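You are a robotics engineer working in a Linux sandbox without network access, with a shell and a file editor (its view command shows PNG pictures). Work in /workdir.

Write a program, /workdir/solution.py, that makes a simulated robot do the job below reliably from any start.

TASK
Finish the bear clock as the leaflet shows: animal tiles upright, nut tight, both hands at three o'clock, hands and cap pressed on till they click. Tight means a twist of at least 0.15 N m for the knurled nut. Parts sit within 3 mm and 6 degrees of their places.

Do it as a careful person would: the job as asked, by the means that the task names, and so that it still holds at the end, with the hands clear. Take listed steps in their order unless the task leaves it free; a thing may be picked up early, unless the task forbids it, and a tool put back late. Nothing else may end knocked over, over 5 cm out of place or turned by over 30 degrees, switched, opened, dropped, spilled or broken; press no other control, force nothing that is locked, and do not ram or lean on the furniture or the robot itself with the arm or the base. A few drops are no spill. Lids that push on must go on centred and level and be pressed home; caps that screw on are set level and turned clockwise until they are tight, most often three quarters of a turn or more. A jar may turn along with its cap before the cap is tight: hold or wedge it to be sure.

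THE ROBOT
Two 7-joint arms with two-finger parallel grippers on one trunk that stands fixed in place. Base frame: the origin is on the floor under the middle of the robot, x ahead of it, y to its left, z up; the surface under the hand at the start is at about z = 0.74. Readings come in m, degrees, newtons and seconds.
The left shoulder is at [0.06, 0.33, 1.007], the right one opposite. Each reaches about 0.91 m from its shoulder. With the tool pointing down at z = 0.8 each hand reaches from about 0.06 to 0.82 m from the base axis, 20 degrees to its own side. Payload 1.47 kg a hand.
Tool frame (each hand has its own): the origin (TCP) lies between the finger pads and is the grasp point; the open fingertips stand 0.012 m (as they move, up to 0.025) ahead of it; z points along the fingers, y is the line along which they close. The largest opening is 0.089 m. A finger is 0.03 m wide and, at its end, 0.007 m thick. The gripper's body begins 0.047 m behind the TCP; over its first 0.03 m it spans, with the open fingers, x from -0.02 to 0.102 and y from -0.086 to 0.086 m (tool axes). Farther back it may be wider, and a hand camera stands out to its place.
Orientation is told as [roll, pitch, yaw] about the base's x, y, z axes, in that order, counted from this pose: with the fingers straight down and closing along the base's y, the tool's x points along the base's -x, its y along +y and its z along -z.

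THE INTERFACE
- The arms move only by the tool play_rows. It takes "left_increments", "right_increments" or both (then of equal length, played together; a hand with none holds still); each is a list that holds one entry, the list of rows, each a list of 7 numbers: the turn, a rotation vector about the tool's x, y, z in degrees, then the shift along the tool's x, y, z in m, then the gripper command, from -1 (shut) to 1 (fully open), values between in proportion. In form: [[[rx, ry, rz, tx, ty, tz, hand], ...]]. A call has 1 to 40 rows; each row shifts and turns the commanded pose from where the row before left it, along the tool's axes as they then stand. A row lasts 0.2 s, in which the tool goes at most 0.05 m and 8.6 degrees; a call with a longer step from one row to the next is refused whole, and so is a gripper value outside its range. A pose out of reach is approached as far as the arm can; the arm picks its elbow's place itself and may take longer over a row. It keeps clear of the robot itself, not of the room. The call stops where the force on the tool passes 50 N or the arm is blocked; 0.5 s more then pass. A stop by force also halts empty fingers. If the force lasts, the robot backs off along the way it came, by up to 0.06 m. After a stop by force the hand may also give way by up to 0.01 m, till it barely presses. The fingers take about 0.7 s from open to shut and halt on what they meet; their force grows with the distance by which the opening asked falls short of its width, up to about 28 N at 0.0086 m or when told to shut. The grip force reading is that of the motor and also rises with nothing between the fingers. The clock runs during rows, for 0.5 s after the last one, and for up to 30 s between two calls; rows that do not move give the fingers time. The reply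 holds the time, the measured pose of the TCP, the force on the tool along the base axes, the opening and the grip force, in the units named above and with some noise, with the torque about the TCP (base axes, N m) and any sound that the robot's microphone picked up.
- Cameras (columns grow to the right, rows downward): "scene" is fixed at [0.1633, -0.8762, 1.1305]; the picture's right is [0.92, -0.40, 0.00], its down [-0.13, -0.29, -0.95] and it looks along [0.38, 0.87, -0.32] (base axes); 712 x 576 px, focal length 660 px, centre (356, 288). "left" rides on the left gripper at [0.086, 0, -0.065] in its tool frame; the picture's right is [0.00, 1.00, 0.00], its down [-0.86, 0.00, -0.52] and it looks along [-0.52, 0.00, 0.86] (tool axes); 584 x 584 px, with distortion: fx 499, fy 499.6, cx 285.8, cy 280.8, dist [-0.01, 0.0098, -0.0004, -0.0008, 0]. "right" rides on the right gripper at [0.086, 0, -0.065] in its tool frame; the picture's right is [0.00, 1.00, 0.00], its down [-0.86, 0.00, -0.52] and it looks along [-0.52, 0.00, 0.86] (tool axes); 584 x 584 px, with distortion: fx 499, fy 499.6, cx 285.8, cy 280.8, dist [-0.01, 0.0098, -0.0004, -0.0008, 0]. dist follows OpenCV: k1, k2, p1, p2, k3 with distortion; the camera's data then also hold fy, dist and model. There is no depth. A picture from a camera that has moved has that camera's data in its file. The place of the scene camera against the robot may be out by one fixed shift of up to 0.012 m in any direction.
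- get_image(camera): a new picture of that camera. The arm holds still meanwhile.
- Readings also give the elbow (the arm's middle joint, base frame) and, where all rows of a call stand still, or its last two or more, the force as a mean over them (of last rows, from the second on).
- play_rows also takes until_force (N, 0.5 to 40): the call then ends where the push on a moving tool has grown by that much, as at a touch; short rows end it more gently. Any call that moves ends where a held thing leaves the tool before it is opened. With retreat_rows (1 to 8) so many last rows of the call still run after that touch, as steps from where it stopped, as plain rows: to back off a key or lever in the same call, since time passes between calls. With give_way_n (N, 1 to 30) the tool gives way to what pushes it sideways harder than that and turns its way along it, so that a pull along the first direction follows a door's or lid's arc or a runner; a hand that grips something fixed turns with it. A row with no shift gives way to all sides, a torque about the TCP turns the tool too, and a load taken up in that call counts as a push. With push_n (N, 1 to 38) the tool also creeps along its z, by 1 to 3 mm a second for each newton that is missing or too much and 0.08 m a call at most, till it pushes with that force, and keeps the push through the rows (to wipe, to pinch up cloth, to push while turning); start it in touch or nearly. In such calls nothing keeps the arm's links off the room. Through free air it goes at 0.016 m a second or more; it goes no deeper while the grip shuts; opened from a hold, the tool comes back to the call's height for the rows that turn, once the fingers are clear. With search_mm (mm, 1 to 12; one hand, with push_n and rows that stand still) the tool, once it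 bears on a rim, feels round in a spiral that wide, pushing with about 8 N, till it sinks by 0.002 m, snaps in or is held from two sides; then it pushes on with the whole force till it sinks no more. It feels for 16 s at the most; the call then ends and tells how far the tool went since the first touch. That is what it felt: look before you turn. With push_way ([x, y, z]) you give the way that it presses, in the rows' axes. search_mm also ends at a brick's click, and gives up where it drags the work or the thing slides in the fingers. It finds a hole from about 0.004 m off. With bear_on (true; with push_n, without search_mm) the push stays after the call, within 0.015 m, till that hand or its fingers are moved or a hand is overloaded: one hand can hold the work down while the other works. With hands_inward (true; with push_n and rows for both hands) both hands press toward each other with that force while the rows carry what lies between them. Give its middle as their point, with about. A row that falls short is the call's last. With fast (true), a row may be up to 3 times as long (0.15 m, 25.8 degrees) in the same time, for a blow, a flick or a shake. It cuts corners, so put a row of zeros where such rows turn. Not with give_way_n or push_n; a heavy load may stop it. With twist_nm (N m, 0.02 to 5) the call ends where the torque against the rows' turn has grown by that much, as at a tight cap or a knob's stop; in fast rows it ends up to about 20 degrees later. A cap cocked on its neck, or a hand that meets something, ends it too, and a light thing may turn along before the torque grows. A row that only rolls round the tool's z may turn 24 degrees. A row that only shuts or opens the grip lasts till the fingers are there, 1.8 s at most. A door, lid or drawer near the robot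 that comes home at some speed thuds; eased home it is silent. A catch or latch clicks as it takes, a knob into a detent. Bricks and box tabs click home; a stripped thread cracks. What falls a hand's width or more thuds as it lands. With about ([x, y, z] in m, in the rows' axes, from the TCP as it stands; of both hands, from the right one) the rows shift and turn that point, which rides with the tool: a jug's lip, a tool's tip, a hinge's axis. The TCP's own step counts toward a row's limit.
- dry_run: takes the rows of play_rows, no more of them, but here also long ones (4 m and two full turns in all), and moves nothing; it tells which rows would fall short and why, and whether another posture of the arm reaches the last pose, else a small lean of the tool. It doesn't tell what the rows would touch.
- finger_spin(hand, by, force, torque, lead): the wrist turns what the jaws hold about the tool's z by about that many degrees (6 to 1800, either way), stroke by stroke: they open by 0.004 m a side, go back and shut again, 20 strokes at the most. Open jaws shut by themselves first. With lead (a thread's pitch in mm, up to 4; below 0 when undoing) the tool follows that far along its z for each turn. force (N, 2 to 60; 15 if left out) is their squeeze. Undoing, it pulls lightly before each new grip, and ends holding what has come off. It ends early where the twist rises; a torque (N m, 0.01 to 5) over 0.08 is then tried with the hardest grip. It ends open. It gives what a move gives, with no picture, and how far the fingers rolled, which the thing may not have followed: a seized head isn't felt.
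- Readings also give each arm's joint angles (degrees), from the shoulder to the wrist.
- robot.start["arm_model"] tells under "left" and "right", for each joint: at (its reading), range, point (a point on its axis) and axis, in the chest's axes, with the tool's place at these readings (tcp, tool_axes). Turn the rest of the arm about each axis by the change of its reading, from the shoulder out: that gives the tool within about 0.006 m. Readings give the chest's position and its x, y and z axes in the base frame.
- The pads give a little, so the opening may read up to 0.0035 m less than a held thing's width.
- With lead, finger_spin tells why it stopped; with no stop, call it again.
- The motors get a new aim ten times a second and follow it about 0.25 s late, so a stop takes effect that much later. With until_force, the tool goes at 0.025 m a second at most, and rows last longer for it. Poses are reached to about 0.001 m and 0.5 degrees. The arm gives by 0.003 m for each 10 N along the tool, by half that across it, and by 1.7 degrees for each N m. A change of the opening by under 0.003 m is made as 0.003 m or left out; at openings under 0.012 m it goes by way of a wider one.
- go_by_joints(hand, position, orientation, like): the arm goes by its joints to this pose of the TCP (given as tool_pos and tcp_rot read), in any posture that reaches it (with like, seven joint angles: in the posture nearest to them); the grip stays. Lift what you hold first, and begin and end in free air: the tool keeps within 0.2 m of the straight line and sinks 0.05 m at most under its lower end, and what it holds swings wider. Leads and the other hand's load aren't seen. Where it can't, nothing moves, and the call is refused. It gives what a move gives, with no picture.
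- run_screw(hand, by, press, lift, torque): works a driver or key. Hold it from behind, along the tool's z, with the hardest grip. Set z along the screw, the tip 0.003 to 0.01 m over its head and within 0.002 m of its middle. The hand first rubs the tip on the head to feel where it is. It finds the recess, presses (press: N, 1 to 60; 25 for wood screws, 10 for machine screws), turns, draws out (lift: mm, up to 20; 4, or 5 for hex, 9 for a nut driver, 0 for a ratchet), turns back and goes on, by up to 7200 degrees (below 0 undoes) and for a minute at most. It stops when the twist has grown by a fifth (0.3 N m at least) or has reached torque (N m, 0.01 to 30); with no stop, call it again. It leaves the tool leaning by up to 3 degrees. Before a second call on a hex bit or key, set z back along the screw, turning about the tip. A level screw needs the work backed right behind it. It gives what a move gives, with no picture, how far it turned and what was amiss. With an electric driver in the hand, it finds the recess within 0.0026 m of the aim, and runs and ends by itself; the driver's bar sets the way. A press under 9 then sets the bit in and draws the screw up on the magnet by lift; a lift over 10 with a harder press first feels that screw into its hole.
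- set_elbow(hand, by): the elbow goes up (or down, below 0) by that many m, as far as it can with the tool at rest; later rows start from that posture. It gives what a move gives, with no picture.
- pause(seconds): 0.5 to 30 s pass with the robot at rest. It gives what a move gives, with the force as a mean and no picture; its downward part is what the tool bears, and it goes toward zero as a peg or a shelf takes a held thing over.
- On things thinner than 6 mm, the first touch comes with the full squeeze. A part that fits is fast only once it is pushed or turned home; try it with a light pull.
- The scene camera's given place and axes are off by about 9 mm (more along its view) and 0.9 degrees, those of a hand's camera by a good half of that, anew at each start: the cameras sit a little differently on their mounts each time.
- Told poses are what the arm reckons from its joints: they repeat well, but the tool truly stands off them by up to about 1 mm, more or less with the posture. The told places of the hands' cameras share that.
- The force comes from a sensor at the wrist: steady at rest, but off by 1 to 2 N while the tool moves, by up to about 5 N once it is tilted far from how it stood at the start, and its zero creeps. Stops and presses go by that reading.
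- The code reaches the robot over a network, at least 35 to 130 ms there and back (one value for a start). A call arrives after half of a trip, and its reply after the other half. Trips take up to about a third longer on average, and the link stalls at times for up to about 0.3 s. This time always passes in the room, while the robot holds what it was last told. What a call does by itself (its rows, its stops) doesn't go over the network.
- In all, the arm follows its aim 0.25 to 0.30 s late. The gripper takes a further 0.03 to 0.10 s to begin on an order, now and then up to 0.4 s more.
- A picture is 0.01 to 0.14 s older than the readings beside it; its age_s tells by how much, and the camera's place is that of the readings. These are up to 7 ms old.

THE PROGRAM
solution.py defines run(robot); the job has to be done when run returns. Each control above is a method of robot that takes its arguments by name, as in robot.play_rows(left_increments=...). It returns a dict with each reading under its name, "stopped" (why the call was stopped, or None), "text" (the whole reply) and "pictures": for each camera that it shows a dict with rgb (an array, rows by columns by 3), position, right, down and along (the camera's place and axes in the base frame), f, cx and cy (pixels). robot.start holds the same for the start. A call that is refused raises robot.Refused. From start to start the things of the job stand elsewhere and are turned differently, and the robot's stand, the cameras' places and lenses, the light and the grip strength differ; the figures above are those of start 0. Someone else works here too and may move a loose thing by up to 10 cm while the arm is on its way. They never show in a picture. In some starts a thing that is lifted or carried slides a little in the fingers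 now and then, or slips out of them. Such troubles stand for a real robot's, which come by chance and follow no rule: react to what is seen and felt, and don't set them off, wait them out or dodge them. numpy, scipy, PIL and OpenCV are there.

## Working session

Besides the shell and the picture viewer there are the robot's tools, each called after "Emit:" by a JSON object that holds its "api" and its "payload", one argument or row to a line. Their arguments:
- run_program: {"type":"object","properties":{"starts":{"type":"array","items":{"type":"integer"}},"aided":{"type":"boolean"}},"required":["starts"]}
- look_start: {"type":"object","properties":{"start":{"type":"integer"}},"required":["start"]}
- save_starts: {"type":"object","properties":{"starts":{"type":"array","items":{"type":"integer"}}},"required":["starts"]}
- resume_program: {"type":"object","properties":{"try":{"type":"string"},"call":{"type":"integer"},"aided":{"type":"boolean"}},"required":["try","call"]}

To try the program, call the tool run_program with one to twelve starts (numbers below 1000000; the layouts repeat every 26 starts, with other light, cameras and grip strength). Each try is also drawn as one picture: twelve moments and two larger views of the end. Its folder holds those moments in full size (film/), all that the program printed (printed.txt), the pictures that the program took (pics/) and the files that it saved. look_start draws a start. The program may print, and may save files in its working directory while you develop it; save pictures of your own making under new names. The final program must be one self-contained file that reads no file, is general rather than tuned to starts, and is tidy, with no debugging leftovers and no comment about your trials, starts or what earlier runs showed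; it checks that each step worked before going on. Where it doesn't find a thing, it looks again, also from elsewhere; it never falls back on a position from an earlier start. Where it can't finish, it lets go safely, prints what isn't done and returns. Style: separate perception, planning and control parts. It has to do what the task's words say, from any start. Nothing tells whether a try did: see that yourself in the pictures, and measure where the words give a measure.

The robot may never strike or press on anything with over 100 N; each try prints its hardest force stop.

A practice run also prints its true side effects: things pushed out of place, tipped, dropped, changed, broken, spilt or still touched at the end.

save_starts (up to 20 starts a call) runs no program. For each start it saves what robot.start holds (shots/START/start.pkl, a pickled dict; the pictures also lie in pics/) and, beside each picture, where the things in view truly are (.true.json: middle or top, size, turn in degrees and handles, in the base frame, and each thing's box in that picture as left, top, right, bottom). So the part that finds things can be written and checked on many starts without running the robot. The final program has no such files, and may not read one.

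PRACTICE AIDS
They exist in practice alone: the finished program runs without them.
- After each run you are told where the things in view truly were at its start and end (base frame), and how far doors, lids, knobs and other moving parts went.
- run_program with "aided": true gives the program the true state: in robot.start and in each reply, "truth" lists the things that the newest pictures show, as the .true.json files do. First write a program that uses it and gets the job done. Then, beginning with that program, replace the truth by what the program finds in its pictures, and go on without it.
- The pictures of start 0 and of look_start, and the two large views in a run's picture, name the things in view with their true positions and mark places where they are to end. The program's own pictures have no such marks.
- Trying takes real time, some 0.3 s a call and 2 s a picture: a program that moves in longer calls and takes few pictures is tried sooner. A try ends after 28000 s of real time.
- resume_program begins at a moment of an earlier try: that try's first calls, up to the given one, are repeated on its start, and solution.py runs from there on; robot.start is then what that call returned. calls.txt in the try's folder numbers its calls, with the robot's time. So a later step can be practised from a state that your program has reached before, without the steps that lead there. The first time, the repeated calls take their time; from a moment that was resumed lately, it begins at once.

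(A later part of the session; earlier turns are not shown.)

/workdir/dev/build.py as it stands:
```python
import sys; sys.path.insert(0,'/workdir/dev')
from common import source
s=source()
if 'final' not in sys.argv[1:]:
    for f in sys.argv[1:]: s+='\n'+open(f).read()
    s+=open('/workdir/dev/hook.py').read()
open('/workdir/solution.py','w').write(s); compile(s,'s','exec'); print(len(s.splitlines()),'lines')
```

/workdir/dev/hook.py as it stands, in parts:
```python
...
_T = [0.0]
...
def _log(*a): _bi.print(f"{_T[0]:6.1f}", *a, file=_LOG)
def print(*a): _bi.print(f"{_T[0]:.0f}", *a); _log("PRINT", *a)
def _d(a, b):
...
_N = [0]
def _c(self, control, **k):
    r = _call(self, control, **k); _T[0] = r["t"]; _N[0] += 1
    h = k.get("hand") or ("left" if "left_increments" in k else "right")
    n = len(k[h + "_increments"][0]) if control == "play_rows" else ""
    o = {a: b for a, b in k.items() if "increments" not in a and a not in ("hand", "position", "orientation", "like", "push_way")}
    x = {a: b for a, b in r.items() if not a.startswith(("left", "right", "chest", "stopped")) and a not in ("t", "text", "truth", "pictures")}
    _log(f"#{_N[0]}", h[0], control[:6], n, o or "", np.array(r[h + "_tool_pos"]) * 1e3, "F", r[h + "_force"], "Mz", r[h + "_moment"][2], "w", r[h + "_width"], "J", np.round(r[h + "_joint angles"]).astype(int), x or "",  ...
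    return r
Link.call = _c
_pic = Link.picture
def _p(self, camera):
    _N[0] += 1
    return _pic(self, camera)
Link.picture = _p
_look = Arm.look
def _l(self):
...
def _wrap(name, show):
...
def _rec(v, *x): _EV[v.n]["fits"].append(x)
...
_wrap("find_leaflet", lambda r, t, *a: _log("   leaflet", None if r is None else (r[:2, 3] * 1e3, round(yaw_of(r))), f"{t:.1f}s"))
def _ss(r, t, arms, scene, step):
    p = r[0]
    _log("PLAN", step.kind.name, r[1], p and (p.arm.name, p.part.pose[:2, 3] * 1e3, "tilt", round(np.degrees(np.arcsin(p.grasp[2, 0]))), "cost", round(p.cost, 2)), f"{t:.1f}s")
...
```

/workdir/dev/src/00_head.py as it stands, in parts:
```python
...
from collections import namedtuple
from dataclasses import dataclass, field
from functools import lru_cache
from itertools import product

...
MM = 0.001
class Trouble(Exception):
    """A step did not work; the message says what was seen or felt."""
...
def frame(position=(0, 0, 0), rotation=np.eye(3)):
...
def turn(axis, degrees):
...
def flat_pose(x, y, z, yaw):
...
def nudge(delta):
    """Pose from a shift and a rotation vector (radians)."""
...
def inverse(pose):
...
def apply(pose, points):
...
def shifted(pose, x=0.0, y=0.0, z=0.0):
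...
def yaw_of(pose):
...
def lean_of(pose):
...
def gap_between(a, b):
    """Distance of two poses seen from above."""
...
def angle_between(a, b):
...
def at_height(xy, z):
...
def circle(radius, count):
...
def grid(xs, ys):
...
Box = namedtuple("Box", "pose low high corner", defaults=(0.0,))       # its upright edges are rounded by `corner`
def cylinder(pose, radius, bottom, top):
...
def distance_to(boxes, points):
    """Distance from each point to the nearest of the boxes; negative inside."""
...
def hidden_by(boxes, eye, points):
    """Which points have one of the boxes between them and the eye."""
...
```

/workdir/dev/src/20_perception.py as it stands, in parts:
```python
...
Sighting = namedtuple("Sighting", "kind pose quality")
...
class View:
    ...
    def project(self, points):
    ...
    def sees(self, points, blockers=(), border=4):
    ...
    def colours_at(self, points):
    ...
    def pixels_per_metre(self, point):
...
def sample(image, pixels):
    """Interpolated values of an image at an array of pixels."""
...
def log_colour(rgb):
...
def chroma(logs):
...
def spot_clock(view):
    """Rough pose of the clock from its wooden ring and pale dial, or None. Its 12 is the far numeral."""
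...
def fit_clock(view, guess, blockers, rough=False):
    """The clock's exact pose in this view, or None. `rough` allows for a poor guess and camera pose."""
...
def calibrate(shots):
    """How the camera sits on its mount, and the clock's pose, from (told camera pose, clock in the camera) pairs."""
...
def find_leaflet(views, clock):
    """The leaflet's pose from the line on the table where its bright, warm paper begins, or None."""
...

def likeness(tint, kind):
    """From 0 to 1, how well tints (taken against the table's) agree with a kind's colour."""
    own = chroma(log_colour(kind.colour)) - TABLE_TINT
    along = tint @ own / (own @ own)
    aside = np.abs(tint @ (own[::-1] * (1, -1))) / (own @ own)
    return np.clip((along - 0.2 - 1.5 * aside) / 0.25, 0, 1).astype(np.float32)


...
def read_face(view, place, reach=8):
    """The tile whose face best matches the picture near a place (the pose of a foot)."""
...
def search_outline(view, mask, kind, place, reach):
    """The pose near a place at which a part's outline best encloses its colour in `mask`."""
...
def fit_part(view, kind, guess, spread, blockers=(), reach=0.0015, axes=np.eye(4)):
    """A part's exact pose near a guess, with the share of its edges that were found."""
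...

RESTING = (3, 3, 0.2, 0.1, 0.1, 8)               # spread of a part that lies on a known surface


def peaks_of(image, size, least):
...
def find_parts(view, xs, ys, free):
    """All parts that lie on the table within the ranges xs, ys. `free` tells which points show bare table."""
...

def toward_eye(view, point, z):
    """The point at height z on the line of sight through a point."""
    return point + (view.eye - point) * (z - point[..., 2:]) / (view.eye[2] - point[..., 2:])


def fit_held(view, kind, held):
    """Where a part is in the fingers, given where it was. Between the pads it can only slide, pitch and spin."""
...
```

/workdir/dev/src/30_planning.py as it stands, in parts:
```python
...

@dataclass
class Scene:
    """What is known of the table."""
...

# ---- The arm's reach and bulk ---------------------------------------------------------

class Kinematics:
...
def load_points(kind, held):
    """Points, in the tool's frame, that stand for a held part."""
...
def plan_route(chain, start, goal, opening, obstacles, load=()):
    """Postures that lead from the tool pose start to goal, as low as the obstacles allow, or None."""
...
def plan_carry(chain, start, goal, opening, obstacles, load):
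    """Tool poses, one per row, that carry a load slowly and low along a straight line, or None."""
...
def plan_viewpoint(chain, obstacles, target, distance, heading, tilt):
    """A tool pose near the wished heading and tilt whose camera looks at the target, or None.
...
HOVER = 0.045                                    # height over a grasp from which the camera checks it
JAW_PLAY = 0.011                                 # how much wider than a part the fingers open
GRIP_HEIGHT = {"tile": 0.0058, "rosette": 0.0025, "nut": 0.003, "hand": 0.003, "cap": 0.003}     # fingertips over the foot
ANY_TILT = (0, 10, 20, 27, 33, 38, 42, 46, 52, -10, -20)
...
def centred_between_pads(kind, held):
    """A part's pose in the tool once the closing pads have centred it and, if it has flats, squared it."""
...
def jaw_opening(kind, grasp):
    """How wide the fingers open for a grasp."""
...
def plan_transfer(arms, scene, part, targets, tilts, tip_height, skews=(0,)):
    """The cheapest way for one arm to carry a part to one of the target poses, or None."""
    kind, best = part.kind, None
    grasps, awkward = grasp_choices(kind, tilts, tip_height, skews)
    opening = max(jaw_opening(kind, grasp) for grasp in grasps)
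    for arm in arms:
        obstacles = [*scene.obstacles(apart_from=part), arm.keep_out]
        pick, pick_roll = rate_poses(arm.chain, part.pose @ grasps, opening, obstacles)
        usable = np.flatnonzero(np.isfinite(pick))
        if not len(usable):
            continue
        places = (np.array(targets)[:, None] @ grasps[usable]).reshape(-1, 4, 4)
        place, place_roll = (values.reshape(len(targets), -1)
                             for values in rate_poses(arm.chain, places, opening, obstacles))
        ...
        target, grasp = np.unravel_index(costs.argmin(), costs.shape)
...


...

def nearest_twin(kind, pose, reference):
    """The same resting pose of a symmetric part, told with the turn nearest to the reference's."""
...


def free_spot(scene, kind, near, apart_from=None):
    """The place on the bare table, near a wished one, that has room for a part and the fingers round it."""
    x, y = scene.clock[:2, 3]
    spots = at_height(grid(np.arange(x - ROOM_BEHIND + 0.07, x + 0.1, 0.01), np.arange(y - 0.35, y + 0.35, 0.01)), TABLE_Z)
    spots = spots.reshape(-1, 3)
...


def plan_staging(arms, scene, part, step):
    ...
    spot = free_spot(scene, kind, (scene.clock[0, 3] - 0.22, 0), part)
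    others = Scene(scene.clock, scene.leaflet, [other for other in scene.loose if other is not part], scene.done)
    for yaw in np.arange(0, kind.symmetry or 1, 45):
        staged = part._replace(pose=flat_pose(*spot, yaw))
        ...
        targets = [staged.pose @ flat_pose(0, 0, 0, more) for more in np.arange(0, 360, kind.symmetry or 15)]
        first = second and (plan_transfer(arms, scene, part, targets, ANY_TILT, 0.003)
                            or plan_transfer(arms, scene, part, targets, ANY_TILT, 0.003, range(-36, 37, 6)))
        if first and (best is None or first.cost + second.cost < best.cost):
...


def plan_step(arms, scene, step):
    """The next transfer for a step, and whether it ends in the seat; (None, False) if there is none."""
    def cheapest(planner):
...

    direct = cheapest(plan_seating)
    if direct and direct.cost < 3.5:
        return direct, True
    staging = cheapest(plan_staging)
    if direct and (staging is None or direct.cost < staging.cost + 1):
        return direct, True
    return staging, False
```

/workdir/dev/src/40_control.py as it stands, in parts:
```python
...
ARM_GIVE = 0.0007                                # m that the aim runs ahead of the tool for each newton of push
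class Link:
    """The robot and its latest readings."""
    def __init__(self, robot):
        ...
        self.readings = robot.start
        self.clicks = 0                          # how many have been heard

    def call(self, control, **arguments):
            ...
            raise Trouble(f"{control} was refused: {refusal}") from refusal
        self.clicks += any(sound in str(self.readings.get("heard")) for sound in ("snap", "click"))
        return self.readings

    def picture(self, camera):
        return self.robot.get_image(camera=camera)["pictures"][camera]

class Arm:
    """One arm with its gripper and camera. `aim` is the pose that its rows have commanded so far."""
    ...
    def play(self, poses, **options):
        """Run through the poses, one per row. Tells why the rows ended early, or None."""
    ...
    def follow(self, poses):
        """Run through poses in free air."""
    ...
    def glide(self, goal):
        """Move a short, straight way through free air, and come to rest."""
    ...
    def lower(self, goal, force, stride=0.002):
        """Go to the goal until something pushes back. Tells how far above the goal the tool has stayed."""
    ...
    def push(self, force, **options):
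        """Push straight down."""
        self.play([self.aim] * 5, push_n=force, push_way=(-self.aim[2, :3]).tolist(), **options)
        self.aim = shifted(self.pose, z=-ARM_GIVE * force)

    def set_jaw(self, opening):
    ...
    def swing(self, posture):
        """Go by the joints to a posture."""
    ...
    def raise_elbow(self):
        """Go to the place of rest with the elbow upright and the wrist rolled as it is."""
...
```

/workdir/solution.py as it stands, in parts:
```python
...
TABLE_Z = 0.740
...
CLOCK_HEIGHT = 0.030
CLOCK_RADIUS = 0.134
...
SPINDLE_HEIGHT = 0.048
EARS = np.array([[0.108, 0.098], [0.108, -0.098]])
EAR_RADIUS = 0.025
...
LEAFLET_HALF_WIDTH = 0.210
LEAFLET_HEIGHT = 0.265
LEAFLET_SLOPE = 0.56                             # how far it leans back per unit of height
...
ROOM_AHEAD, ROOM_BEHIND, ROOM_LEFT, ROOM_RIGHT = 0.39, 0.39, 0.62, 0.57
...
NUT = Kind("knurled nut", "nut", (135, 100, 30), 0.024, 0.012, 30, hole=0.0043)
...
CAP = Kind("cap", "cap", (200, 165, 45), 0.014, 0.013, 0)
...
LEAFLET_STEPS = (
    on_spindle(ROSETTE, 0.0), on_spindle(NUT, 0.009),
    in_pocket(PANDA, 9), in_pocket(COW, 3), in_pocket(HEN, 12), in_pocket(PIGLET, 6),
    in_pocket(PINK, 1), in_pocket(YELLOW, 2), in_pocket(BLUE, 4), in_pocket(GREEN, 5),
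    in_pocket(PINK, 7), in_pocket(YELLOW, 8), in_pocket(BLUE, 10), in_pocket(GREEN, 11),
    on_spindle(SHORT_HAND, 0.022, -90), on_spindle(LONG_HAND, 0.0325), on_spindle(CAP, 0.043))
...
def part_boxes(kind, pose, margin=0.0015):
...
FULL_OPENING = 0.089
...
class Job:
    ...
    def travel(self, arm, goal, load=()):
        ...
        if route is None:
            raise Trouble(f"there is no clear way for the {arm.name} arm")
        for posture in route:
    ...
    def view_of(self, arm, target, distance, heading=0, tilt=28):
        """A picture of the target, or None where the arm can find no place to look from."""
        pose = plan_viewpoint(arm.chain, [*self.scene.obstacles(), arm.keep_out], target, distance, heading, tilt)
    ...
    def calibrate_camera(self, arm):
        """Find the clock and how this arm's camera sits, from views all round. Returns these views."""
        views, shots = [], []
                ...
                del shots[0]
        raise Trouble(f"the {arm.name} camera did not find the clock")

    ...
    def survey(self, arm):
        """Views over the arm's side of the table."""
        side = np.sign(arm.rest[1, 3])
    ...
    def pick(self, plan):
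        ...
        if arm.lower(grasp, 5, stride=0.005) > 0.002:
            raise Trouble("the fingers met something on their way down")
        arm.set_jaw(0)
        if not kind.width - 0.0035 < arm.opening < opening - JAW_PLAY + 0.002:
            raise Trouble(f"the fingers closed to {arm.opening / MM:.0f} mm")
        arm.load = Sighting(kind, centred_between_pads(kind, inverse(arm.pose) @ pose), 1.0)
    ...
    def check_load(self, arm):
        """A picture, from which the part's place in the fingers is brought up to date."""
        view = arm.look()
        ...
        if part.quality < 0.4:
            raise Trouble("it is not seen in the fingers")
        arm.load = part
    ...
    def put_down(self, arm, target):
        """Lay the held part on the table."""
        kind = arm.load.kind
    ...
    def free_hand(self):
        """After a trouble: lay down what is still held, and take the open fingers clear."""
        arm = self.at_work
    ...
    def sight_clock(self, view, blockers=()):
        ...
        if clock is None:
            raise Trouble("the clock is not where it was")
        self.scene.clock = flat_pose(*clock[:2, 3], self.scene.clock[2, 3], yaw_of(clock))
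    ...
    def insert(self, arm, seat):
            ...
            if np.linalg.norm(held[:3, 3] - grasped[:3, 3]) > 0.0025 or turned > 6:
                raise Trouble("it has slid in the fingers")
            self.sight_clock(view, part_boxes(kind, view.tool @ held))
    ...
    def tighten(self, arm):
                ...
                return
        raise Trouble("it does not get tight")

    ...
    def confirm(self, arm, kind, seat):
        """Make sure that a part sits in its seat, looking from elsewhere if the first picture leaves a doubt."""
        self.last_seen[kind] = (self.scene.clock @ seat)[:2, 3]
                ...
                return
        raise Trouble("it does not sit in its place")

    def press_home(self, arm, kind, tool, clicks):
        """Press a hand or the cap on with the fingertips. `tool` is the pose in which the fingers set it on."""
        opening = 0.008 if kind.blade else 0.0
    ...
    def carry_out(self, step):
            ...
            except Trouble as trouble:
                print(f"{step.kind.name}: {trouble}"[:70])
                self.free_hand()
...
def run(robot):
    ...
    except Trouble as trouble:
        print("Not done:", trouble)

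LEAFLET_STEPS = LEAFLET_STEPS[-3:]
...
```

```bash
cd /workdir; grep -A22 "held cap" runs/016_start2/log.txt | tail -24 | sed 's/ J \[[^]]*\]//' | cut -c1-170; echo;  grep -A16 "held cap" runs/016_start3/log.txt | tail -18 | sed 's/ J \[[^]]*\]//' | cut -c1-170; echo; grep -A18 "held cap" runs/015_start5/log.txt | tail -18 | sed 's/ J \[[^]]*\]//' | cut -c1-170
```

```text
 173.4 #107 picture 29 left pose-aim [ 0.03 -0.4  -0.07  0.08  0.08 -0.05]
 173.4    held cap [-0.92  0.21 -0.14 -0.14  0.01 -0.  ] q0.93 0.2s
 173.4    clock [-0.47  0.15  0.13 -0.06  0.14  0.01]
 174.8 #108 l play_r 2  [632.   58.  848.2] F [0.3, 0.0, -0.4] Mz 0.0 w 0.014   
 176.4 #109 l play_r 5 {'until_force': 4} [632.3  58.3 841.6] F [-1.1, 0.9, 3.1] Mz -0.01 w 0.014   
 176.4    SHORT cap 0.9 off [-0.25 -0.18 -0.94  0.09  0.34 -0.05] M [-0.01  0.03 -0.01]
 177.4 #110 l play_r 1  [632.3  58.1 839.8] F [0.5, 0.1, -0.2] Mz -0.01 w 0.0252 {'heard': 'snap'}  
 178.6 #111 l play_r 3  [632.4  58.2 884.7] F [0.2, 0.2, -0.2] Mz 0.0 w 0.0252   
 178.6 #112 picture 30 left pose-aim [-0.1  -0.2  -0.04 -0.25  0.03 -0.04]
 178.6    clock [ 0.11 -0.19  0.11 -0.08  0.14 -0.04]
 178.6    SEATED cap [ 0.16 -0.33  1.26 -0.17  0.04  0.26] 0.95
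 179.8 #113 l play_r 1  [632.3  58.2 884.6] F [0.1, 0.1, -0.2] Mz 0.0 w 0.0   
 181.0 #114 l play_r 2  [631.9  58.4 854.2] F [0.5, 0.2, -0.4] Mz -0.01 w 0.0   
 182.5 #115 l play_r 5 {'until_force': 3} [632.5  58.3 850.2] F [0.2, 0.1, 0.2] Mz -0.01 w 0.0  stopped in row 5 (left hand): TOUCHong as the tool got 
 184.1 #116 l play_r 5 {'push_n': 18} [633.5  57.8 849.9] F [-7.0, 4.1, 17.5] Mz -0.03 w 0.0   
 185.1 #117 l play_r 2  [630.7  58.7 874.1] F [0.5, -0.2, 0.0] Mz 0.0 w 0.0   
 186.3 #118 l play_r 1  [630.7  58.8 874.1] F [0.3, -0.1, -0.4] Mz 0.0 w 0.0248   
 186.3 #119 picture 31 left pose-aim [-0.93  0.98  0.45 -0.43 -0.05 -0.04]
 186.3    clock [ 0.1  -0.15 -0.06 -0.1   0.14  0.02]
 186.3    SEATED cap [ 0.18 -0.51  1.52 -0.08  0.05 -1.71] 0.97
 187.8 #120 l play_r 1  [630.6  58.8 874.1] F [0.3, -0.1, -0.2] Mz -0.01 w 0.0889   
 189.6 #121 l go_by_   [604.1  71.6 951.9] F [0.4, -0.1, -0.5] Mz 0.0 w 0.0889   
 189.6 #122 picture 32 left pose-aim [-0.53 -0.88 -0.36 -0.25  0.2  -0.08]
 191.6 #123 l go_by_   [ 320.1  340.7 1029.6] F [0.6, -0.1, -0.4] Mz 0.0 w 0.0889   

 139.9    held cap [-0.06  0.31  0.11 -0.17 -0.05 -0.01] q1.00 0.2s
 139.9    clock [ 0.16  0.1   0.15 -0.21  0.04  0.38]
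 141.2 #86 l play_r 2  [632.7 -41.4 848.3] F [-0.3, 0.0, -0.2] Mz -0.01 w 0.014   
 142.9 #87 l play_r 5 {'until_force': 4} [632.6 -41.8 842. ] F [-0.1, -0.1, 0.6] Mz -0.01 w 0.014  stopped in row 5 (left hand): TOUCHong as the tool got 
 142.9    SHORT cap 1.1 off [-0.16 -0.46 -1.09 -0.    0.22 -0.07] M [-0.03 -0.03 -0.01]
 144.0 #88 l play_r 1  [632.6 -41.8 842. ] F [-0.1, 0.0, 0.2] Mz -0.01 w 0.0248   
 145.2 #89 l play_r 3  [632.6 -41.6 887.4] F [-0.3, 0.1, 0.3] Mz -0.01 w 0.0248   
 145.2 #90 picture 24 left pose-aim [ 0.03 -0.41 -0.32 -0.    0.18 -0.05]
 145.2    clock [ 0.   -0.44 -0.02 -0.18  0.07 -0.02]
 145.2    SEATED cap [-0.27  0.57  1.65  0.08  0.01 -1.21] 0.98
 146.4 #91 l play_r 1  [632.5 -41.5 886.6] F [-0.1, 0.0, 0.0] Mz -0.01 w 0.0   
 147.5 #92 l play_r 2  [633.1 -41.8 856.8] F [0.0, -0.1, 0.2] Mz -0.01 w 0.0   
 149.4 #93 l play_r 5 {'until_force': 3} [633.4 -41.9 851. ] F [-0.2, 0.1, 0.8] Mz -0.01 w 0.0  stopped in row 5 (left hand): TOUCHong as the tool got 
 151.0 #94 l play_r 5 {'push_n': 18} [634.  -42.4 849.6] F [-6.7, 5.0, 18.1] Mz -0.02 w 0.0 {'heard': 'snap'}  
 152.2 #95 l play_r 3  [631.6 -40.7 876.2] F [0.0, 0.1, 0.2] Mz -0.01 w 0.0   
 153.2 #96 l play_r 1  [631.7 -40.8 875.9] F [-0.1, 0.0, 0.0] Mz -0.01 w 0.0248   
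 153.2 #97 picture 25 left pose-aim [ 0.45 -1.24  0.94  0.24 -0.22 -0.13]

 649.9    clock [-0.03 -0.04 -0.06  0.   -0.06  0.04]
 651.3 #311 l play_r 2  [683.1  58.8 847.6] F [0.7, -0.2, 0.4] Mz 0.0 w 0.014  
 653.0 #312 l play_r 5 {'until_force': 4} [683.4  58.7 841.7] F [0.8, -0.4, 1.8] Mz 0.0 w 0.014  stopped in row 5 (left hand): TOUCHong as th
 653.0    SHORT cap 1.4 off [-0.05 -0.2  -1.45 -0.01 -0.12 -0.04] M [0.11 0.17 0.  ]
 654.5 #313 l play_r 1  [683.4  58.7 841.6] F [0.8, 0.0, 0.7] Mz 0.0 w 0.0248 {'heard': 'snap'} 
 655.7 #314 l play_r 3  [683.3  58.8 886.6] F [0.3, -0.2, 0.8] Mz 0.01 w 0.0248  
 655.7 #315 picture 78 left pose-aim [-0.06 -0.05  0.08 -0.01 -0.1  -0.04]
 655.7    clock [-0.07  0.15 -0.13  0.   -0.04 -0.02]
 655.7    SEATED cap [ 0.1  -0.32  1.71 -0.07  0.06  0.72] 0.97
 657.0 #316 l play_r 1  [683.1  58.9 886.5] F [0.5, -0.3, 0.8] Mz 0.01 w 0.0  
 658.1 #317 l play_r 2  [682.9  58.8 856.1] F [0.7, -0.3, 0.7] Mz 0.01 w 0.0  
 660.0 #318 l play_r 5 {'until_force': 3} [683.1  58.7 851.1] F [1.0, -0.4, 1.4] Mz 0.01 w 0.0  stopped in row 5 (left hand): TOUCHong as th
 661.6 #319 l play_r 5 {'push_n': 18} [683.6  58.4 850.9] F [-6.3, 2.5, 17.0] Mz 0.0 w 0.0  
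 663.3 #320 l play_r 5 {'push_n': 26} [684.5  58.  850.7] F [-11.1, 5.0, 26.3] Mz -0.02 w 0.0  
 664.9 #321 l play_r 5 {'push_n': 32} [685.1  57.6 850.4] F [-13.2, 6.1, 32.1] Mz -0.01 w 0.0  
 666.6 #322 l play_r 5 {'push_n': 38} [685.5  57.3 850.3] F [-14.4, 6.5, 37.4] Mz 0.0 w 0.0  
 667.8 #323 l play_r 3  [681.9  60.5 872.7] F [0.7, -0.2, 0.6] Mz 0.0 w 0.0  
 667.8 PRINT no click
```

```bash
cd /workdir; cp -r dev/src dev/src_bak1; cat > dev/src/50_task.py <<'EOF'
# ======================================================================================
# Control: the job
# ======================================================================================

TIGHT_TWIST = 0.25                               # N m; the task asks for 0.15
THREAD_PITCH = 1.25                              # mm
ATTEMPTS = 10                                    # grasps for one step
PRESS_FORCES = (18, 26, 32, 38)

# How far above its seat a part may come to rest before it is screwed or pressed home.
SLACK = {"tile": 0.0025, "rosette": 0.003, "nut": 0.008, "hand": 0.004, "cap": 0.003}


class Job:
    def __init__(self, robot):
        self.link = Link(robot)
        self.arms = [Arm(self.link, name) for name in ("left", "right")]
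        self.scene = Scene(flat_pose(0.64, 0, TABLE_Z + CLOCK_HEIGHT, 0))
        self.at_work = None                      # the arm that is away from its place of rest
        self.last_seen = {}

    # ---- Getting about ----------------------------------------------------------------

    def travel(self, arm, goal, load=()):
        if self.at_work not in (None, arm):
            self.travel(self.at_work, self.at_work.rest)
        self.at_work = arm
        obstacles = [*self.scene.obstacles(), arm.keep_out]
        route = plan_route(arm.chain, arm.aim, goal, max(arm.opening, arm.jaw), obstacles, load)
        if route is None:
            raise Trouble(f"there is no clear way for the {arm.name} arm")
        for posture in route:
            arm.swing(posture)

    def view_of(self, arm, target, distance, heading=0, tilt=28):
        """A picture of the target, or None where the arm can find no place to look from."""
        pose = plan_viewpoint(arm.chain, [*self.scene.obstacles(), arm.keep_out], target, distance, heading, tilt)
        if pose is None:
            return None
        arm.set_jaw(FULL_OPENING)
        self.travel(arm, pose)
        return arm.look()

    # ---- Finding things ---------------------------------------------------------------

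    def calibrate_camera(self, arm):
        """Find the clock and how this arm's camera sits, from views all round. Returns these views."""
        views, shots = [], []
        for distance, heading, tilt in ((0.42, 0, 28), (0.30, 115, 5), (0.28, 0, 10), (0.30, -115, 5),
                                        (0.36, -50, 20), (0.36, 50, 20), (0.45, 0, 10)):
            view = self.view_of(arm, self.scene.clock[:3, 3], distance, heading, tilt)
            rough = spot_clock(view) if view else None
            clock = None if rough is None else fit_clock(view, rough, [], rough=True)
            if clock is None:
                continue
            views.append(view)
            shots.append((view.told, inverse(view.pose) @ clock))
            self.scene.clock = flat_pose(*clock[:2, 3], TABLE_Z + CLOCK_HEIGHT, yaw_of(clock))
            if len(shots) >= 4:
                mount, clock, error = calibrate(shots)
                if error < 0.0012:
                    arm.mount, self.scene.clock, self.scene.middle = mount, clock, clock[:2, 3]
                    for view in views:
                        view.pose = view.told @ mount
                    return views
                del shots[0]
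        raise Trouble(f"the {arm.name} camera did not find the clock")

    def survey(self, arm):
        """Views over the arm's side of the table."""
        side = np.sign(arm.rest[1, 3])
        spots = self.scene.middle + [(-0.17, 0.16 * side), (0.14, 0.32 * side), (-0.10, 0.38 * side)]
        views = [self.view_of(arm, at_height(spot, TABLE_Z), 0.36) for spot in spots]
        return [view for view in views if view]

    def prepare(self):
        of_clock, of_table = [], []
        for arm in self.arms:
            arm.raise_elbow()
        for arm in self.arms[::-1]:
            of_clock += self.calibrate_camera(arm)
            of_table += self.survey(arm)
        self.scene.leaflet = find_leaflet(of_clock + of_table, self.scene.clock)
        for view in of_table:
            self.scene.note_parts(view)

    def review_clock(self):
        """Look at the whole clock, which may have been moved."""
        for distance, heading in ((0.30, 0), (0.42, 0), (0.36, 60), (0.36, -60)):
            view = self.view_of(self.at_work, self.scene.clock[:3, 3], distance, heading, 15)
            if view and (self.scene.note_clock(view) is not None or self.scene.note_clock(view, spot_clock(view)) is not None):
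                return view
        raise Trouble("the clock cannot be found")

    def search(self, kind):
        """Look for a missing part: first where one was last, then on the clock and over the whole table."""
        scene = self.scene
        last = self.last_seen.get(kind, scene.middle - (0.2, 0))
        near = [(spot, 0.24, heading) for spot in (last, scene.clock[:2, 3]) for heading in (0, 80, -80)]
        sweep = scene.middle + list(product((-0.27, -0.05, 0.2), (-0.42, -0.21, 0, 0.21, 0.45)))
        far = [(spot, 0.34, 0) for spot in sorted(sweep, key=lambda spot: np.linalg.norm(spot - last))]
        for spot, distance, heading in [*near[:3], *far[:4], *near[3:], *far[4:]]:
            if scene.lacking(kind) <= 0:
                return
            arm = self.at_work if abs(spot[1]) < 0.15 else self.arms[int(spot[1] < 0)]
            view = self.view_of(arm, at_height(spot, scene.surface_at(spot)), distance, heading, 15)
            if view:
                scene.note_parts(view)
                scene.note_stray(view, kind, spot)

    # ---- Handling a part --------------------------------------------------------------

    def pick(self, plan):
        """Close the fingers on a loose part, after a last look at it from above."""
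        arm, kind, scene = plan.arm, plan.part.kind, self.scene
        self.last_seen[kind] = plan.part.pose[:2, 3]
        opening = jaw_opening(kind, plan.grasp)
        arm.set_jaw(opening)
        self.travel(arm, shifted(plan.part.pose @ plan.grasp, z=HOVER))
        pose = scene.claim(arm.look(), plan.part)
        grasp = pose @ plan.grasp
        scene.tried.append(grasp)
        arm.glide(shifted(grasp, z=0.018))
        if arm.lower(grasp, 5, stride=0.005) > 0.002:
            raise Trouble("the fingers met something on their way down")
        arm.set_jaw(0)
        if not kind.width - 0.0035 < arm.opening < opening - JAW_PLAY + 0.002:
            raise Trouble(f"the fingers closed to {arm.opening / MM:.0f} mm")
        scene.tried.pop()
        arm.load = Sighting(kind, centred_between_pads(kind, inverse(arm.pose) @ pose), 1.0)

    def carry(self, arm, goal):
        """Bring the held part to a pose."""
        kind, held, _ = arm.load
        goal, load = goal @ inverse(held), load_points(kind, held)
        way = plan_carry(arm.chain, arm.aim, goal, arm.opening, [*self.scene.obstacles(), arm.keep_out], load)
        if way:
            arm.follow(way)
        else:
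            arm.rise(0.06)
            self.travel(arm, goal, load)

    def check_load(self, arm):
        """A picture, from which the part's place in the fingers is brought up to date."""
        view = arm.look()
        part = fit_held(view, arm.load.kind, arm.load.pose)
        if part.quality < 0.4:
            raise Trouble("it is not seen in the fingers")
        arm.load = part
        return view

    def let_go(self, arm):
        arm.load = None
        arm.set_jaw(min(arm.opening + JAW_PLAY, FULL_OPENING))
        arm.rise(HOVER)

    def put_down(self, arm, target, look=True):
        """Lay the held part on the table."""
        kind = arm.load.kind
        self.last_seen[kind] = target[:2, 3]
        self.carry(arm, shifted(target, z=0.02))
        if look:
            self.check_load(arm)
        arm.lower(shifted(target, z=-0.003) @ inverse(arm.load.pose), 3)
        self.let_go(arm)
        self.scene.loose.append(Sighting(kind, target, 0.0))
        self.scene.note_parts(arm.look())

    def free_hand(self):
        """After a trouble: lay down what is still held, and take the open fingers clear."""
        arm = self.at_work
        for look in (True, False):
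            if arm.load and arm.opening > 0.005:
                part = arm.pose @ arm.load.pose
                spot = free_spot(self.scene, arm.load.kind, (self.scene.clock[0, 3] - 0.2, part[1, 3]))
                with suppress(Trouble):
                    return self.put_down(arm, flat_pose(*spot, yaw_of(part)), look)
        if arm.load:
            self.last_seen[arm.load.kind] = arm.pose[:2, 3]
        self.let_go(arm)

    # ---- Putting a part in its place --------------------------------------------------

    def sink(self, arm, kind, goal):
        """Lower the held part, feeling for the way on where it bears on a step of the spindle. Tells whether it is down."""
        arm.lower(shifted(goal, z=-0.001), 4)
        _log("   SHORT", kind.name, round((arm.pose[2, 3] - goal[2, 3]) * 1e3, 1), "off", _d(goal, arm.pose))
        for _ in range(0 if kind.shape == "tile" else 3):
            if arm.pose[2, 3] - goal[2, 3] > SLACK[kind.shape]:
                arm.push(6, search_mm=2)
                _log("   FELT", kind.name, round((arm.pose[2, 3] - goal[2, 3]) * 1e3, 1), "off", _d(goal, arm.pose))
        return arm.pose[2, 3] - goal[2, 3] <= SLACK[kind.shape]

    def insert(self, arm, seat):
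        """Bring the held part into its seat, which is given in the clock's frame."""
        kind, grasped, _ = arm.load
        if self.scene.is_threaded(kind, arm.pose @ grasped):
            goal = self.scene.clock @ seat @ inverse(grasped)
            arm.glide(shifted(goal, z=arm.pose[2, 3] - goal[2, 3]))
            self.sink(arm, kind, goal)
            return
        entry = (0 if kind.shape == "tile" else SPINDLE_HEIGHT) - seat[2, 3]
        hover = entry + (0.014 if kind.shape == "tile" else 0.009)
        self.carry(arm, shifted(self.scene.clock @ seat, z=hover))
        for offset in ((0, 0), (0, 0), *circle(0.001, 6)):
            view = self.check_load(arm)
            held = arm.load.pose
            turned = lean_of(inverse(grasped) @ held) if kind in (NUT, CAP) else angle_between(held, grasped)
            if np.linalg.norm(held[:3, 3] - grasped[:3, 3]) > 0.0025 or turned > 6:
                raise Trouble("it has slid in the fingers")
            if self.scene.note_clock(view, blockers=part_boxes(kind, view.tool @ held)) is None:
                raise Trouble("the clock is not where it was")
            goal = shifted(self.scene.clock @ seat @ inverse(held), *offset)
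            arm.glide(shifted(goal, z=entry + 0.003))
            if self.sink(arm, kind, goal):
                return
            arm.rise(goal[2, 3] + hover - arm.aim[2, 3])
        raise Trouble("it does not go into its place")

    def tighten(self, arm):
        for _ in range(5):
            if arm.spin(1800, TIGHT_TWIST, THREAD_PITCH):
                return
        raise Trouble("it does not get tight")

    def confirm(self, arm, kind, seat):
        """Make sure that a part sits in its seat, looking from elsewhere if the first picture leaves a doubt."""
        self.last_seen[kind] = (self.scene.clock @ seat)[:2, 3]
        if self.scene.is_seated(arm.look(), kind, seat):
            return
        for heading in (0, 70):
            view = self.view_of(arm, (self.scene.clock @ seat)[:3, 3], 0.2, heading, 15)
            if view and self.scene.is_seated(view, kind, seat):
                return
        raise Trouble("it does not sit in its place")

    def press_home(self, arm, kind, tool):
        """Press a hand or the cap on with the fingertips. `tool` is the pose in which the fingers set it on."""
        top = shifted(tool, z=kind.height - GRIP_HEIGHT[kind.shape])
        if gap_between(arm.aim, top) > 0.005:
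            self.travel(arm, shifted(top, z=0.03))
        arm.set_jaw(0.008 if kind.blade else 0.0)
        arm.glide(shifted(top, z=0.005))
        arm.lower(shifted(top, z=-0.004), 3)
        for force in PRESS_FORCES:
            arm.push(force)
            if self.link.clicked:
                break
        arm.glide(shifted(top, z=0.03))
        arm.set_jaw(kind.width + JAW_PLAY)
        if not self.link.clicked:
            raise Trouble("it does not click")

    def seat(self, arm, kind, target):
        """Put the held part in its place and make it fast."""
        seat = inverse(self.scene.clock) @ target
        self.insert(arm, seat)
        tool, arm.load = arm.pose, None
        self.last_seen[kind] = target[:2, 3]
        if kind is NUT:
            self.tighten(arm)
        if kind is CAP:
            arm.push(PRESS_FORCES[0])
            arm.rise(arm.pose[2, 3] - arm.aim[2, 3] - 0.001)
        self.let_go(arm)
        self.confirm(arm, kind, seat)
        if kind.blade or kind is CAP and not self.link.clicked:
            self.press_home(arm, kind, tool)
            self.confirm(arm, kind, seat)

    # ---- The leaflet's steps ----------------------------------------------------------

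    def carry_out(self, step):
        """Do one step; after a trouble, find the part again and go on from where it lies."""
        self.link.clicked = False
        for _ in range(ATTEMPTS):
            try:
                self.search(step.kind)
                plan, seats = plan_step(self.arms, self.scene, step)
                if plan is None:
                    return
                self.pick(plan)
                if seats:
                    self.seat(plan.arm, step.kind, plan.target)
                    self.scene.done.append(step)
                    return
                self.put_down(plan.arm, plan.target)
            except Trouble as trouble:
                print(f"{step.kind.name}: {trouble}")
                self.free_hand()
                if self.scene.lacking(step.kind) <= 0 or self.scene.surface_at(self.last_seen[step.kind]) > TABLE_Z:
                    self.review_clock()

    def run(self):
        self.prepare()
        for step in LEAFLET_STEPS:
            blocked = any(earlier.kind.shape != "tile" for earlier in self.left_undone(before=step))
            if step.kind.shape == "tile" or not blocked:
                self.carry_out(step)
        self.review_clock()
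        self.travel(self.at_work, self.at_work.rest)

    def left_undone(self, before=None):
        steps = takewhile(lambda step: step is not before, LEAFLET_STEPS)
        return [step for step in steps if not any(step is other for other in self.scene.done)]


def run(robot):
    job = Job(robot)
    try:
        job.run()
    except Trouble as trouble:
        print("Stopped:", trouble)
        if job.at_work:
            with suppress(Trouble):
                job.free_hand()
    undone = job.left_undone()
    print("Not done: " + ", ".join(step.kind.name for step in undone) if undone else "The clock is finished.")
EOF
python - <<'EOF'
def sub(path, old, new, count=1):
    s=open(path).read(); assert old in s, (path, old); open(path,'w').write(s.replace(old,new,count))
H='dev/src/00_head.py'; P='dev/src/20_perception.py'; L='dev/src/30_planning.py'; C='dev/src/40_control.py'
sub(H,'from dataclasses','from contextlib import suppress\nfrom dataclasses')
sub(H,'from itertools import product','from itertools import product, takewhile')
s=open(L).read()
a=s.index('@dataclass\nclass Scene'); b=s.index("# ---- The arm's reach")
open(L,'w').write(s[:a]+s[b:])
sub(L,'''    others = Scene(scene.clock, scene.leaflet, [other for other in scene.loose if other is not part], scene.done)
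''','''    others = replace(scene, loose=[other for other in scene.loose if other is not part])
    tip_height = 0.003 if lies_on_table(part.pose) else GRIP_HEIGHT[kind.shape] + 0.001
''')
sub(L,'''ANY_TILT, 0.003)
                            or plan_transfer(arms, scene, part, targets, ANY_TILT, 0.003, range''','''ANY_TILT, tip_height)
                            or plan_transfer(arms, scene, part, targets, ANY_TILT, tip_height, range''')
sub(H,'import dataclass, field','import dataclass, field, replace')
sub(L,'''    x, y = scene.clock[:2, 3]
    spots''','''    x, y = scene.middle
    spots''')
sub(L,'''        usable = np.flatnonzero(np.isfinite(pick))
''','''        for tool in scene.tried:
            pick += [2 * (gap_between(tool, pose) < 0.01 and angle_between(tool, pose) < 25) for pose in part.pose @ grasps]
        usable = np.flatnonzero(np.isfinite(pick))
''')
s=open(L).read()
a=s.index('def nearest_twin'); b=s.index('def free_spot')
twin=s[a:b]; open(L,'w').write(s[:a]+s[b:])
sub(L,'''    direct = cheapest(plan_seating)
    if direct and direct.cost < 3.5:
        return direct, True
''','''    direct = cheapest(plan_seating)
    if direct and scene.is_threaded(step.kind, direct.part.pose):
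        return direct, True
    if direct and lean_of(direct.part.pose) > 4:
        direct = None
    if direct and direct.cost < 3.5:
        return direct, True
''')
sub(P,'''def toward_eye(''','''def find_stray(view, kind, places, table_colour, blockers):
    """A part that has fallen near one of the places and may lie higher, lower or aslant there, or None."""
    if kind.shape == "tile":
        hints = [hint for hint in (read_face(view, frame(place)) for place in places) if hint.kind is kind]
    else:
        mask = likeness(chroma(log_colour(cv2.GaussianBlur(view.rgb, None, 0.7)) - table_colour), kind, least=0.45)
        share = sample(mask, view.project(places[:, None] + at_height(circle((0.002, 0.006) * 8, 16), 0.004))).mean(1)
        hints = [search_outline(view, mask, kind, frame(places[best]), 0.006 + 0.25 * kind.blade)
                 for best in np.argsort(-share)[:4] if share[best] > 0.2]
    fits = []
    for hint in sorted(hints, key=lambda hint: -hint.quality)[:2]:
        middle = apply(hint.pose, (0, 0, kind.height / 2))
        for rise, lean in product((-0.005, 0, 0.006, 0.013, 0.022, 0.033, 0.044), ((0, 0), *circle(np.radians(20), 6))):
            centre = frame(toward_eye(view, middle, middle[2] + rise), hint.pose[:3, :3]) @ nudge((0, 0, 0, *lean, 0))
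            fits.append(fit_part(view, kind, centre @ frame((0, 0, -kind.height / 2)), ASLANT, blockers, reach=0.002))
    best = max(fits, key=lambda fit: fit.quality, default=None)
    return best if best and best.quality > 0.6 else None


def toward_eye(''')
sub(P,'def likeness(tint, kind):','def likeness(tint, kind, least=0.2):')
sub(P,'(along - 0.2 - 1.5 * aside)','(along - least - 1.5 * aside)')
sub(P,'''RESTING = (3, 3, 0.2, 0.1, 0.1, 8)               # spread of a part that lies on a known surface
''','''RESTING = (3, 3, 0.2, 0.1, 0.1, 8)               # spread of a part that lies on a known surface
ASLANT = (4, 4, 4, 8, 8, 8)                      # spread of one that may lie anyhow
''')
open(P,'a').write('''

def lies_on_table(pose):
    return abs(pose[2, 3] - TABLE_Z) < 0.002 and lean_of(pose) < 4


'''+twin+'''# ---- What is known of the table -------------------------------------------------------

@dataclass
class Scene:
    clock: np.ndarray
    middle: np.ndarray = None                    # where the clock stood at first; the room is told from there
    leaflet: np.ndarray = None
    loose: list = field(default_factory=list)    # sightings of the parts that lie about
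    done: list = field(default_factory=list)     # steps whose part is in its place
    tried: list = field(default_factory=list)    # tool poses of grasps that have failed

    def walls(self):
        x, y = self.clock[:2, 3] if self.middle is None else self.middle
        return [Box(frame(), (x + ROOM_AHEAD, -2, 0), (2, 2, 2)), Box(frame(), (-2, y + ROOM_LEFT, 0), (2, 2, 2)),
                Box(frame(), (-2, -2, 0), (2, y - ROOM_RIGHT, TABLE_Z + 0.08))]

    def leaflet_box(self):
        """The leaflet or, until it is found, all the space in which it may stand."""
        half = LEAFLET_HALF_WIDTH if self.leaflet is not None else 0.31
        foot = self.leaflet if self.leaflet is not None else frame((*self.clock[:2, 3] + (0.14, 0), TABLE_Z))
        sheet = foot @ frame(rotation=turn("y", np.degrees(np.arctan(LEAFLET_SLOPE))))
        return Box(sheet, (-0.003, -half, 0), (0.2, half, LEAFLET_HEIGHT * np.hypot(1, LEAFLET_SLOPE)))

    def clock_body(self):
        ears = [cylinder(self.clock @ frame((*ear, 0)), EAR_RADIUS, -CLOCK_HEIGHT, 0) for ear in EARS]
        return [cylinder(self.clock, CLOCK_RADIUS, -CLOCK_HEIGHT, 0), *ears]

    def on_clock(self, margin=0.0015):
        parts = [box for step in self.done for box in part_boxes(step.kind, self.clock @ step.seat, margin)]
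        return [cylinder(self.clock, 0.003 + margin, 0, SPINDLE_HEIGHT), *parts]

    def obstacles(self, apart_from=None):
        """All that an arm could run into; the table comes first."""
        parts = [box for part in self.loose if part is not apart_from for box in part_boxes(part.kind, part.pose, 0)]
        return [Box(frame(), (-2, -2, 0), (2, 2, TABLE_Z)), *self.walls(), self.leaflet_box(),
                *self.clock_body(), *self.on_clock(0), *parts]

    def surface_at(self, xy):
        """The height of the clock's top where it stands, and the table's elsewhere."""
        return np.where(distance_to(self.clock_body(), at_height(xy, TABLE_Z + 0.01)) < 0, self.clock[2, 3], TABLE_Z)

    def lacking(self, kind):
        """How many parts of a kind are neither in their places nor known to lie about."""
        return sum(step.kind is kind for step in LEAFLET_STEPS) - sum(known.kind is kind for known in self.done + self.loose)

    def is_threaded(self, kind, pose):
        """Whether a part at this pose has the spindle in its hole."""
        return kind.shape != "tile" and gap_between(pose, self.clock) < 0.004 and pose[2, 3] < self.clock[2, 3] + SPINDLE_HEIGHT

    def shows_table(self, view, points):
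        leaflet = [] if self.leaflet is None else [self.leaflet_box()]
        solid = [*self.walls(), *leaflet, *self.clock_body()]
        return ((distance_to(solid, points) > 0.003) & ~hidden_by(leaflet, view.eye, points)
                & (distance_to(solid, toward_eye(view, points, self.clock[2, 3])) > 0.002))

    def note_clock(self, view, guess=None, blockers=()):
        """Bring the clock's pose up to date from a picture. Returns its pose as this picture has it, or None."""
        guess, blockers = self.clock if guess is None else guess, [*self.on_clock(), *blockers]
        for rough in (False, True):
            clock = fit_clock(view, guess, blockers, rough)
            if clock is not None:
                self.clock = flat_pose(*clock[:2, 3], self.clock[2, 3], yaw_of(clock))
                return clock
        return None

    def note_parts(self, view):
        """Bring the list of the parts on the table up to date from a picture."""
        x, y = self.middle
        found = find_parts(view, (x - ROOM_BEHIND, x + ROOM_AHEAD), (y - ROOM_RIGHT, y + ROOM_LEFT),
                           lambda points: self.shows_table(view, points))
        for old in self.loose:
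            if any(gap_between(old.pose, new.pose) < 0.015 for new in found):
                continue
            around = apply(old.pose, at_height(circle(old.kind.radius + 0.004, 12), 0.005))
            in_sight = view.sees(around).all() and self.shows_table(view, around).all()
            if in_sight and lies_on_table(old.pose) and view.pixels_per_metre(around[0]) > 1200:
                old = fit_part(view, old.kind, old.pose, RESTING)
                if old.quality < 0.5:
                    continue
            found.append(old)
        self.loose = found

    def note_stray(self, view, kind, near):
        """If a part of this kind is lacking, look for it on the clock and among the other things near a spot."""
        if self.lacking(kind) <= 0:
            return
        spots = (near + grid(*[np.arange(-0.14, 0.141, 0.01)] * 2)).reshape(-1, 2)
        places = at_height(spots, self.surface_at(spots))
        table = places[view.sees(places) & self.shows_table(view, places)]
        table_colour = np.median(log_colour(view.colours_at(table)), 0) if len(table) > 30 else self.table_colour(view)
        known = [(step.kind, self.clock @ step.seat) for step in self.done] + [part[:2] for part in self.loose]
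        twins = [box for other, pose in known if other is kind for box in part_boxes(other, pose)]
        free = distance_to([*self.walls(), self.leaflet_box(), *twins], places + (0, 0, 0.005)) > 0.006
        stray = find_stray(view, kind, places[free & view.sees(places + (0, 0, 0.01), border=25)], table_colour, [])
        if stray and distance_to(twins, stray.pose[None, :3, 3])[0] > 0.002:
            self.loose.append(stray)

    def table_colour(self, view):
        dial = apply(self.clock, at_height(circle(0.045, 40), 0))
        return np.median(log_colour(view.colours_at(dial)), 0)

    def claim(self, view, part):
        """Strike a part off the loose ones, and tell its exact pose from a close picture."""
        self.loose = [other for other in self.loose if other is not part]
        self.note_parts(view)
        seen = [other for other in self.loose if other.kind is part.kind and gap_between(other.pose, part.pose) < 0.005]
        flat = lies_on_table(part.pose)
        fit = seen[0] if seen and flat else fit_part(view, part.kind, part.pose, RESTING if flat else ASLANT, reach=0.002)
        pose = nearest_twin(part.kind, fit.pose, part.pose)
        if fit.quality < 0.5 or angle_between(pose, part.pose) > 10:
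            raise Trouble("it no longer lies as it did")
        self.loose = [other for other in self.loose if not any(other is same for same in seen)]
        return flat_pose(*pose[:2, 3], TABLE_Z, yaw_of(pose)) if flat else pose

    def is_seated(self, view, kind, seat):
        """Whether a picture shows a part in its seat, which is given in the clock's frame."""
        clock = self.note_clock(view, blockers=part_boxes(kind, self.clock @ seat))
        if clock is None:
            return False
        seat = clock @ seat
        fits = [fit_part(view, kind, seat @ flat_pose(0, 0, 0, yaw), (2, 2, 2, 1, 1, 8))
                for yaw in ((0, 10, 20) if kind is NUT else (0,))]
        part = max(fits, key=lambda fit: fit.quality)
        _rec(view, "part", kind.name, part.pose, part.quality)
        _log("   SEATED", kind.name, _d(seat, part.pose), round(part.quality, 2))
        turned = 0 if kind in (NUT, CAP) else angle_between(seat, part.pose)
        return part.quality > 0.5 and np.linalg.norm(part.pose[:3, 3] - seat[:3, 3]) < 0.0025 and turned < 4


''')
sub(C,'''        self.clicks = 0                          # how many have been heard
''','''        self.clicked = False                     # whether a click has been heard since this was last cleared
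''')
sub(C,'self.clicks += any','self.clicked |= any')
sub(C,'''        return self.robot.get_image(camera=camera)["pictures"][camera]''','''        return self.call("get_image", camera=camera)["pictures"][camera]''')
sub(C,'''        self.play([self.aim] * 5, push_n=force, push_way=(-self.aim[2, :3]).tolist(), **options)
        self.aim = shifted(self.pose, z=-ARM_GIVE * force)
''','''        if not self.play([self.aim] * 5, push_n=force, push_way=(-self.aim[2, :3]).tolist(), **options):
            self.aim = shifted(self.pose, z=-ARM_GIVE * force)

    def spin(self, degrees, twist, pitch):
        """Screw on what the fingers hold; they end open. Tells whether it has taken the twist."""
        reply = self.link.call("finger_spin", hand=self.name, by=degrees, force=15, torque=twist, lead=pitch)
        self.aim, self.jaw = self.pose, self.opening
        return "torque" in str(reply["stopped"])
''')
K='dev/hook.py'
sub(K,'''    h = k.get("hand")''','''    if control == "get_image":
        if r.get("heard"): _log("   heard", r["heard"])
        return r
    h = k.get("hand")''')
sub(K,'''_pic = Link.picture
def _p(self, camera):
    _N[0] += 1
    return _pic(self, camera)
Link.picture = _p
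''','')
sub(K,''', ("|" + r["text"][:400].replace("\\n", " ") if "search_mm" in k else ""))''',')')
sub(K,'''def _ss(''','''def _st(r, t, v, kind, *a, **k):
    _log("   stray", kind.name, r and (r.pose[:3, 3] * 1e3, round(lean_of(r.pose)), round(yaw_of(r.pose)), round(r.quality, 2)), f"{t:.1f}s")
    if r: _rec(v, "part", kind.name, r.pose, r.quality)
_wrap("find_stray", _st)
_wrap("plan_carry", lambda r, t, *a: r or _log("   BY JOINTS"))
def _ss(''')
sub(K,'''def print(*a): _bi.print(f"{_T[0]:.0f}", *a); _log''','''def print(*a): _bi.print(f"{_T[0]:.0f}", " ".join(map(str, a))[:90]); _log''')
EOF
tail -c 300 dev/src/20_perception.py | cat -A | tail -4; head -8 dev/src/30_planning.py; python dev/build.py; python -m pyflakes solution.py 2>&1 | head; grep -h "finger" runs/015_start5/log.txt | cut -c1-400
```

```text
        turned = 0 if kind in (NUT, CAP) else angle_between(seat, part.pose)$
        return part.quality > 0.5 and np.linalg.norm(part.pose[:3, 3] - seat[:3, 3]) < 0.0025 and turned < 4$
$
$
# ======================================================================================
# Planning
# ======================================================================================

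# ---- The arm's reach and bulk ---------------------------------------------------------

class Kinematics:
    """One arm's chain. Postures are planned with the third joint at zero, which keeps the elbow up."""
1798 lines
python3.13: No module named pyflakes
 165.5 #55 l finger  {'by': 1800, 'force': 15, 'torque': 0.25, 'lead': 1.25} [682.9  57.6 808.8] F [0.2, 0.3, 0.8] Mz -0.01 w 0.038 J [   5   57   34   64  -32   67 -157] {'fingers rolled': 1170.0, 'strokes': 7} 
 225.8 #56 l finger  {'by': 1800, 'force': 15, 'torque': 0.25, 'lead': 1.25} [682.9  58.3 807. ] F [0.6, -0.2, 0.7] Mz 0.01 w 0.038 J [   5   57   33   65  -30   66 -158] {'fingers rolled': 900.0, 'strokes': 6} 
 250.3 #57 l finger  {'by': 1800, 'force': 15, 'torque': 0.25, 'lead': 1.25} [682.7  58.4 807.4] F [0.8, 0.1, 0.1] Mz 0.0 w 0.0372 J [ 13  54  18  65 -16  63 -74] {'fingers rolled': 146.0, 'strokes': 3} the twist at the wrist rose to the torque asked for
```

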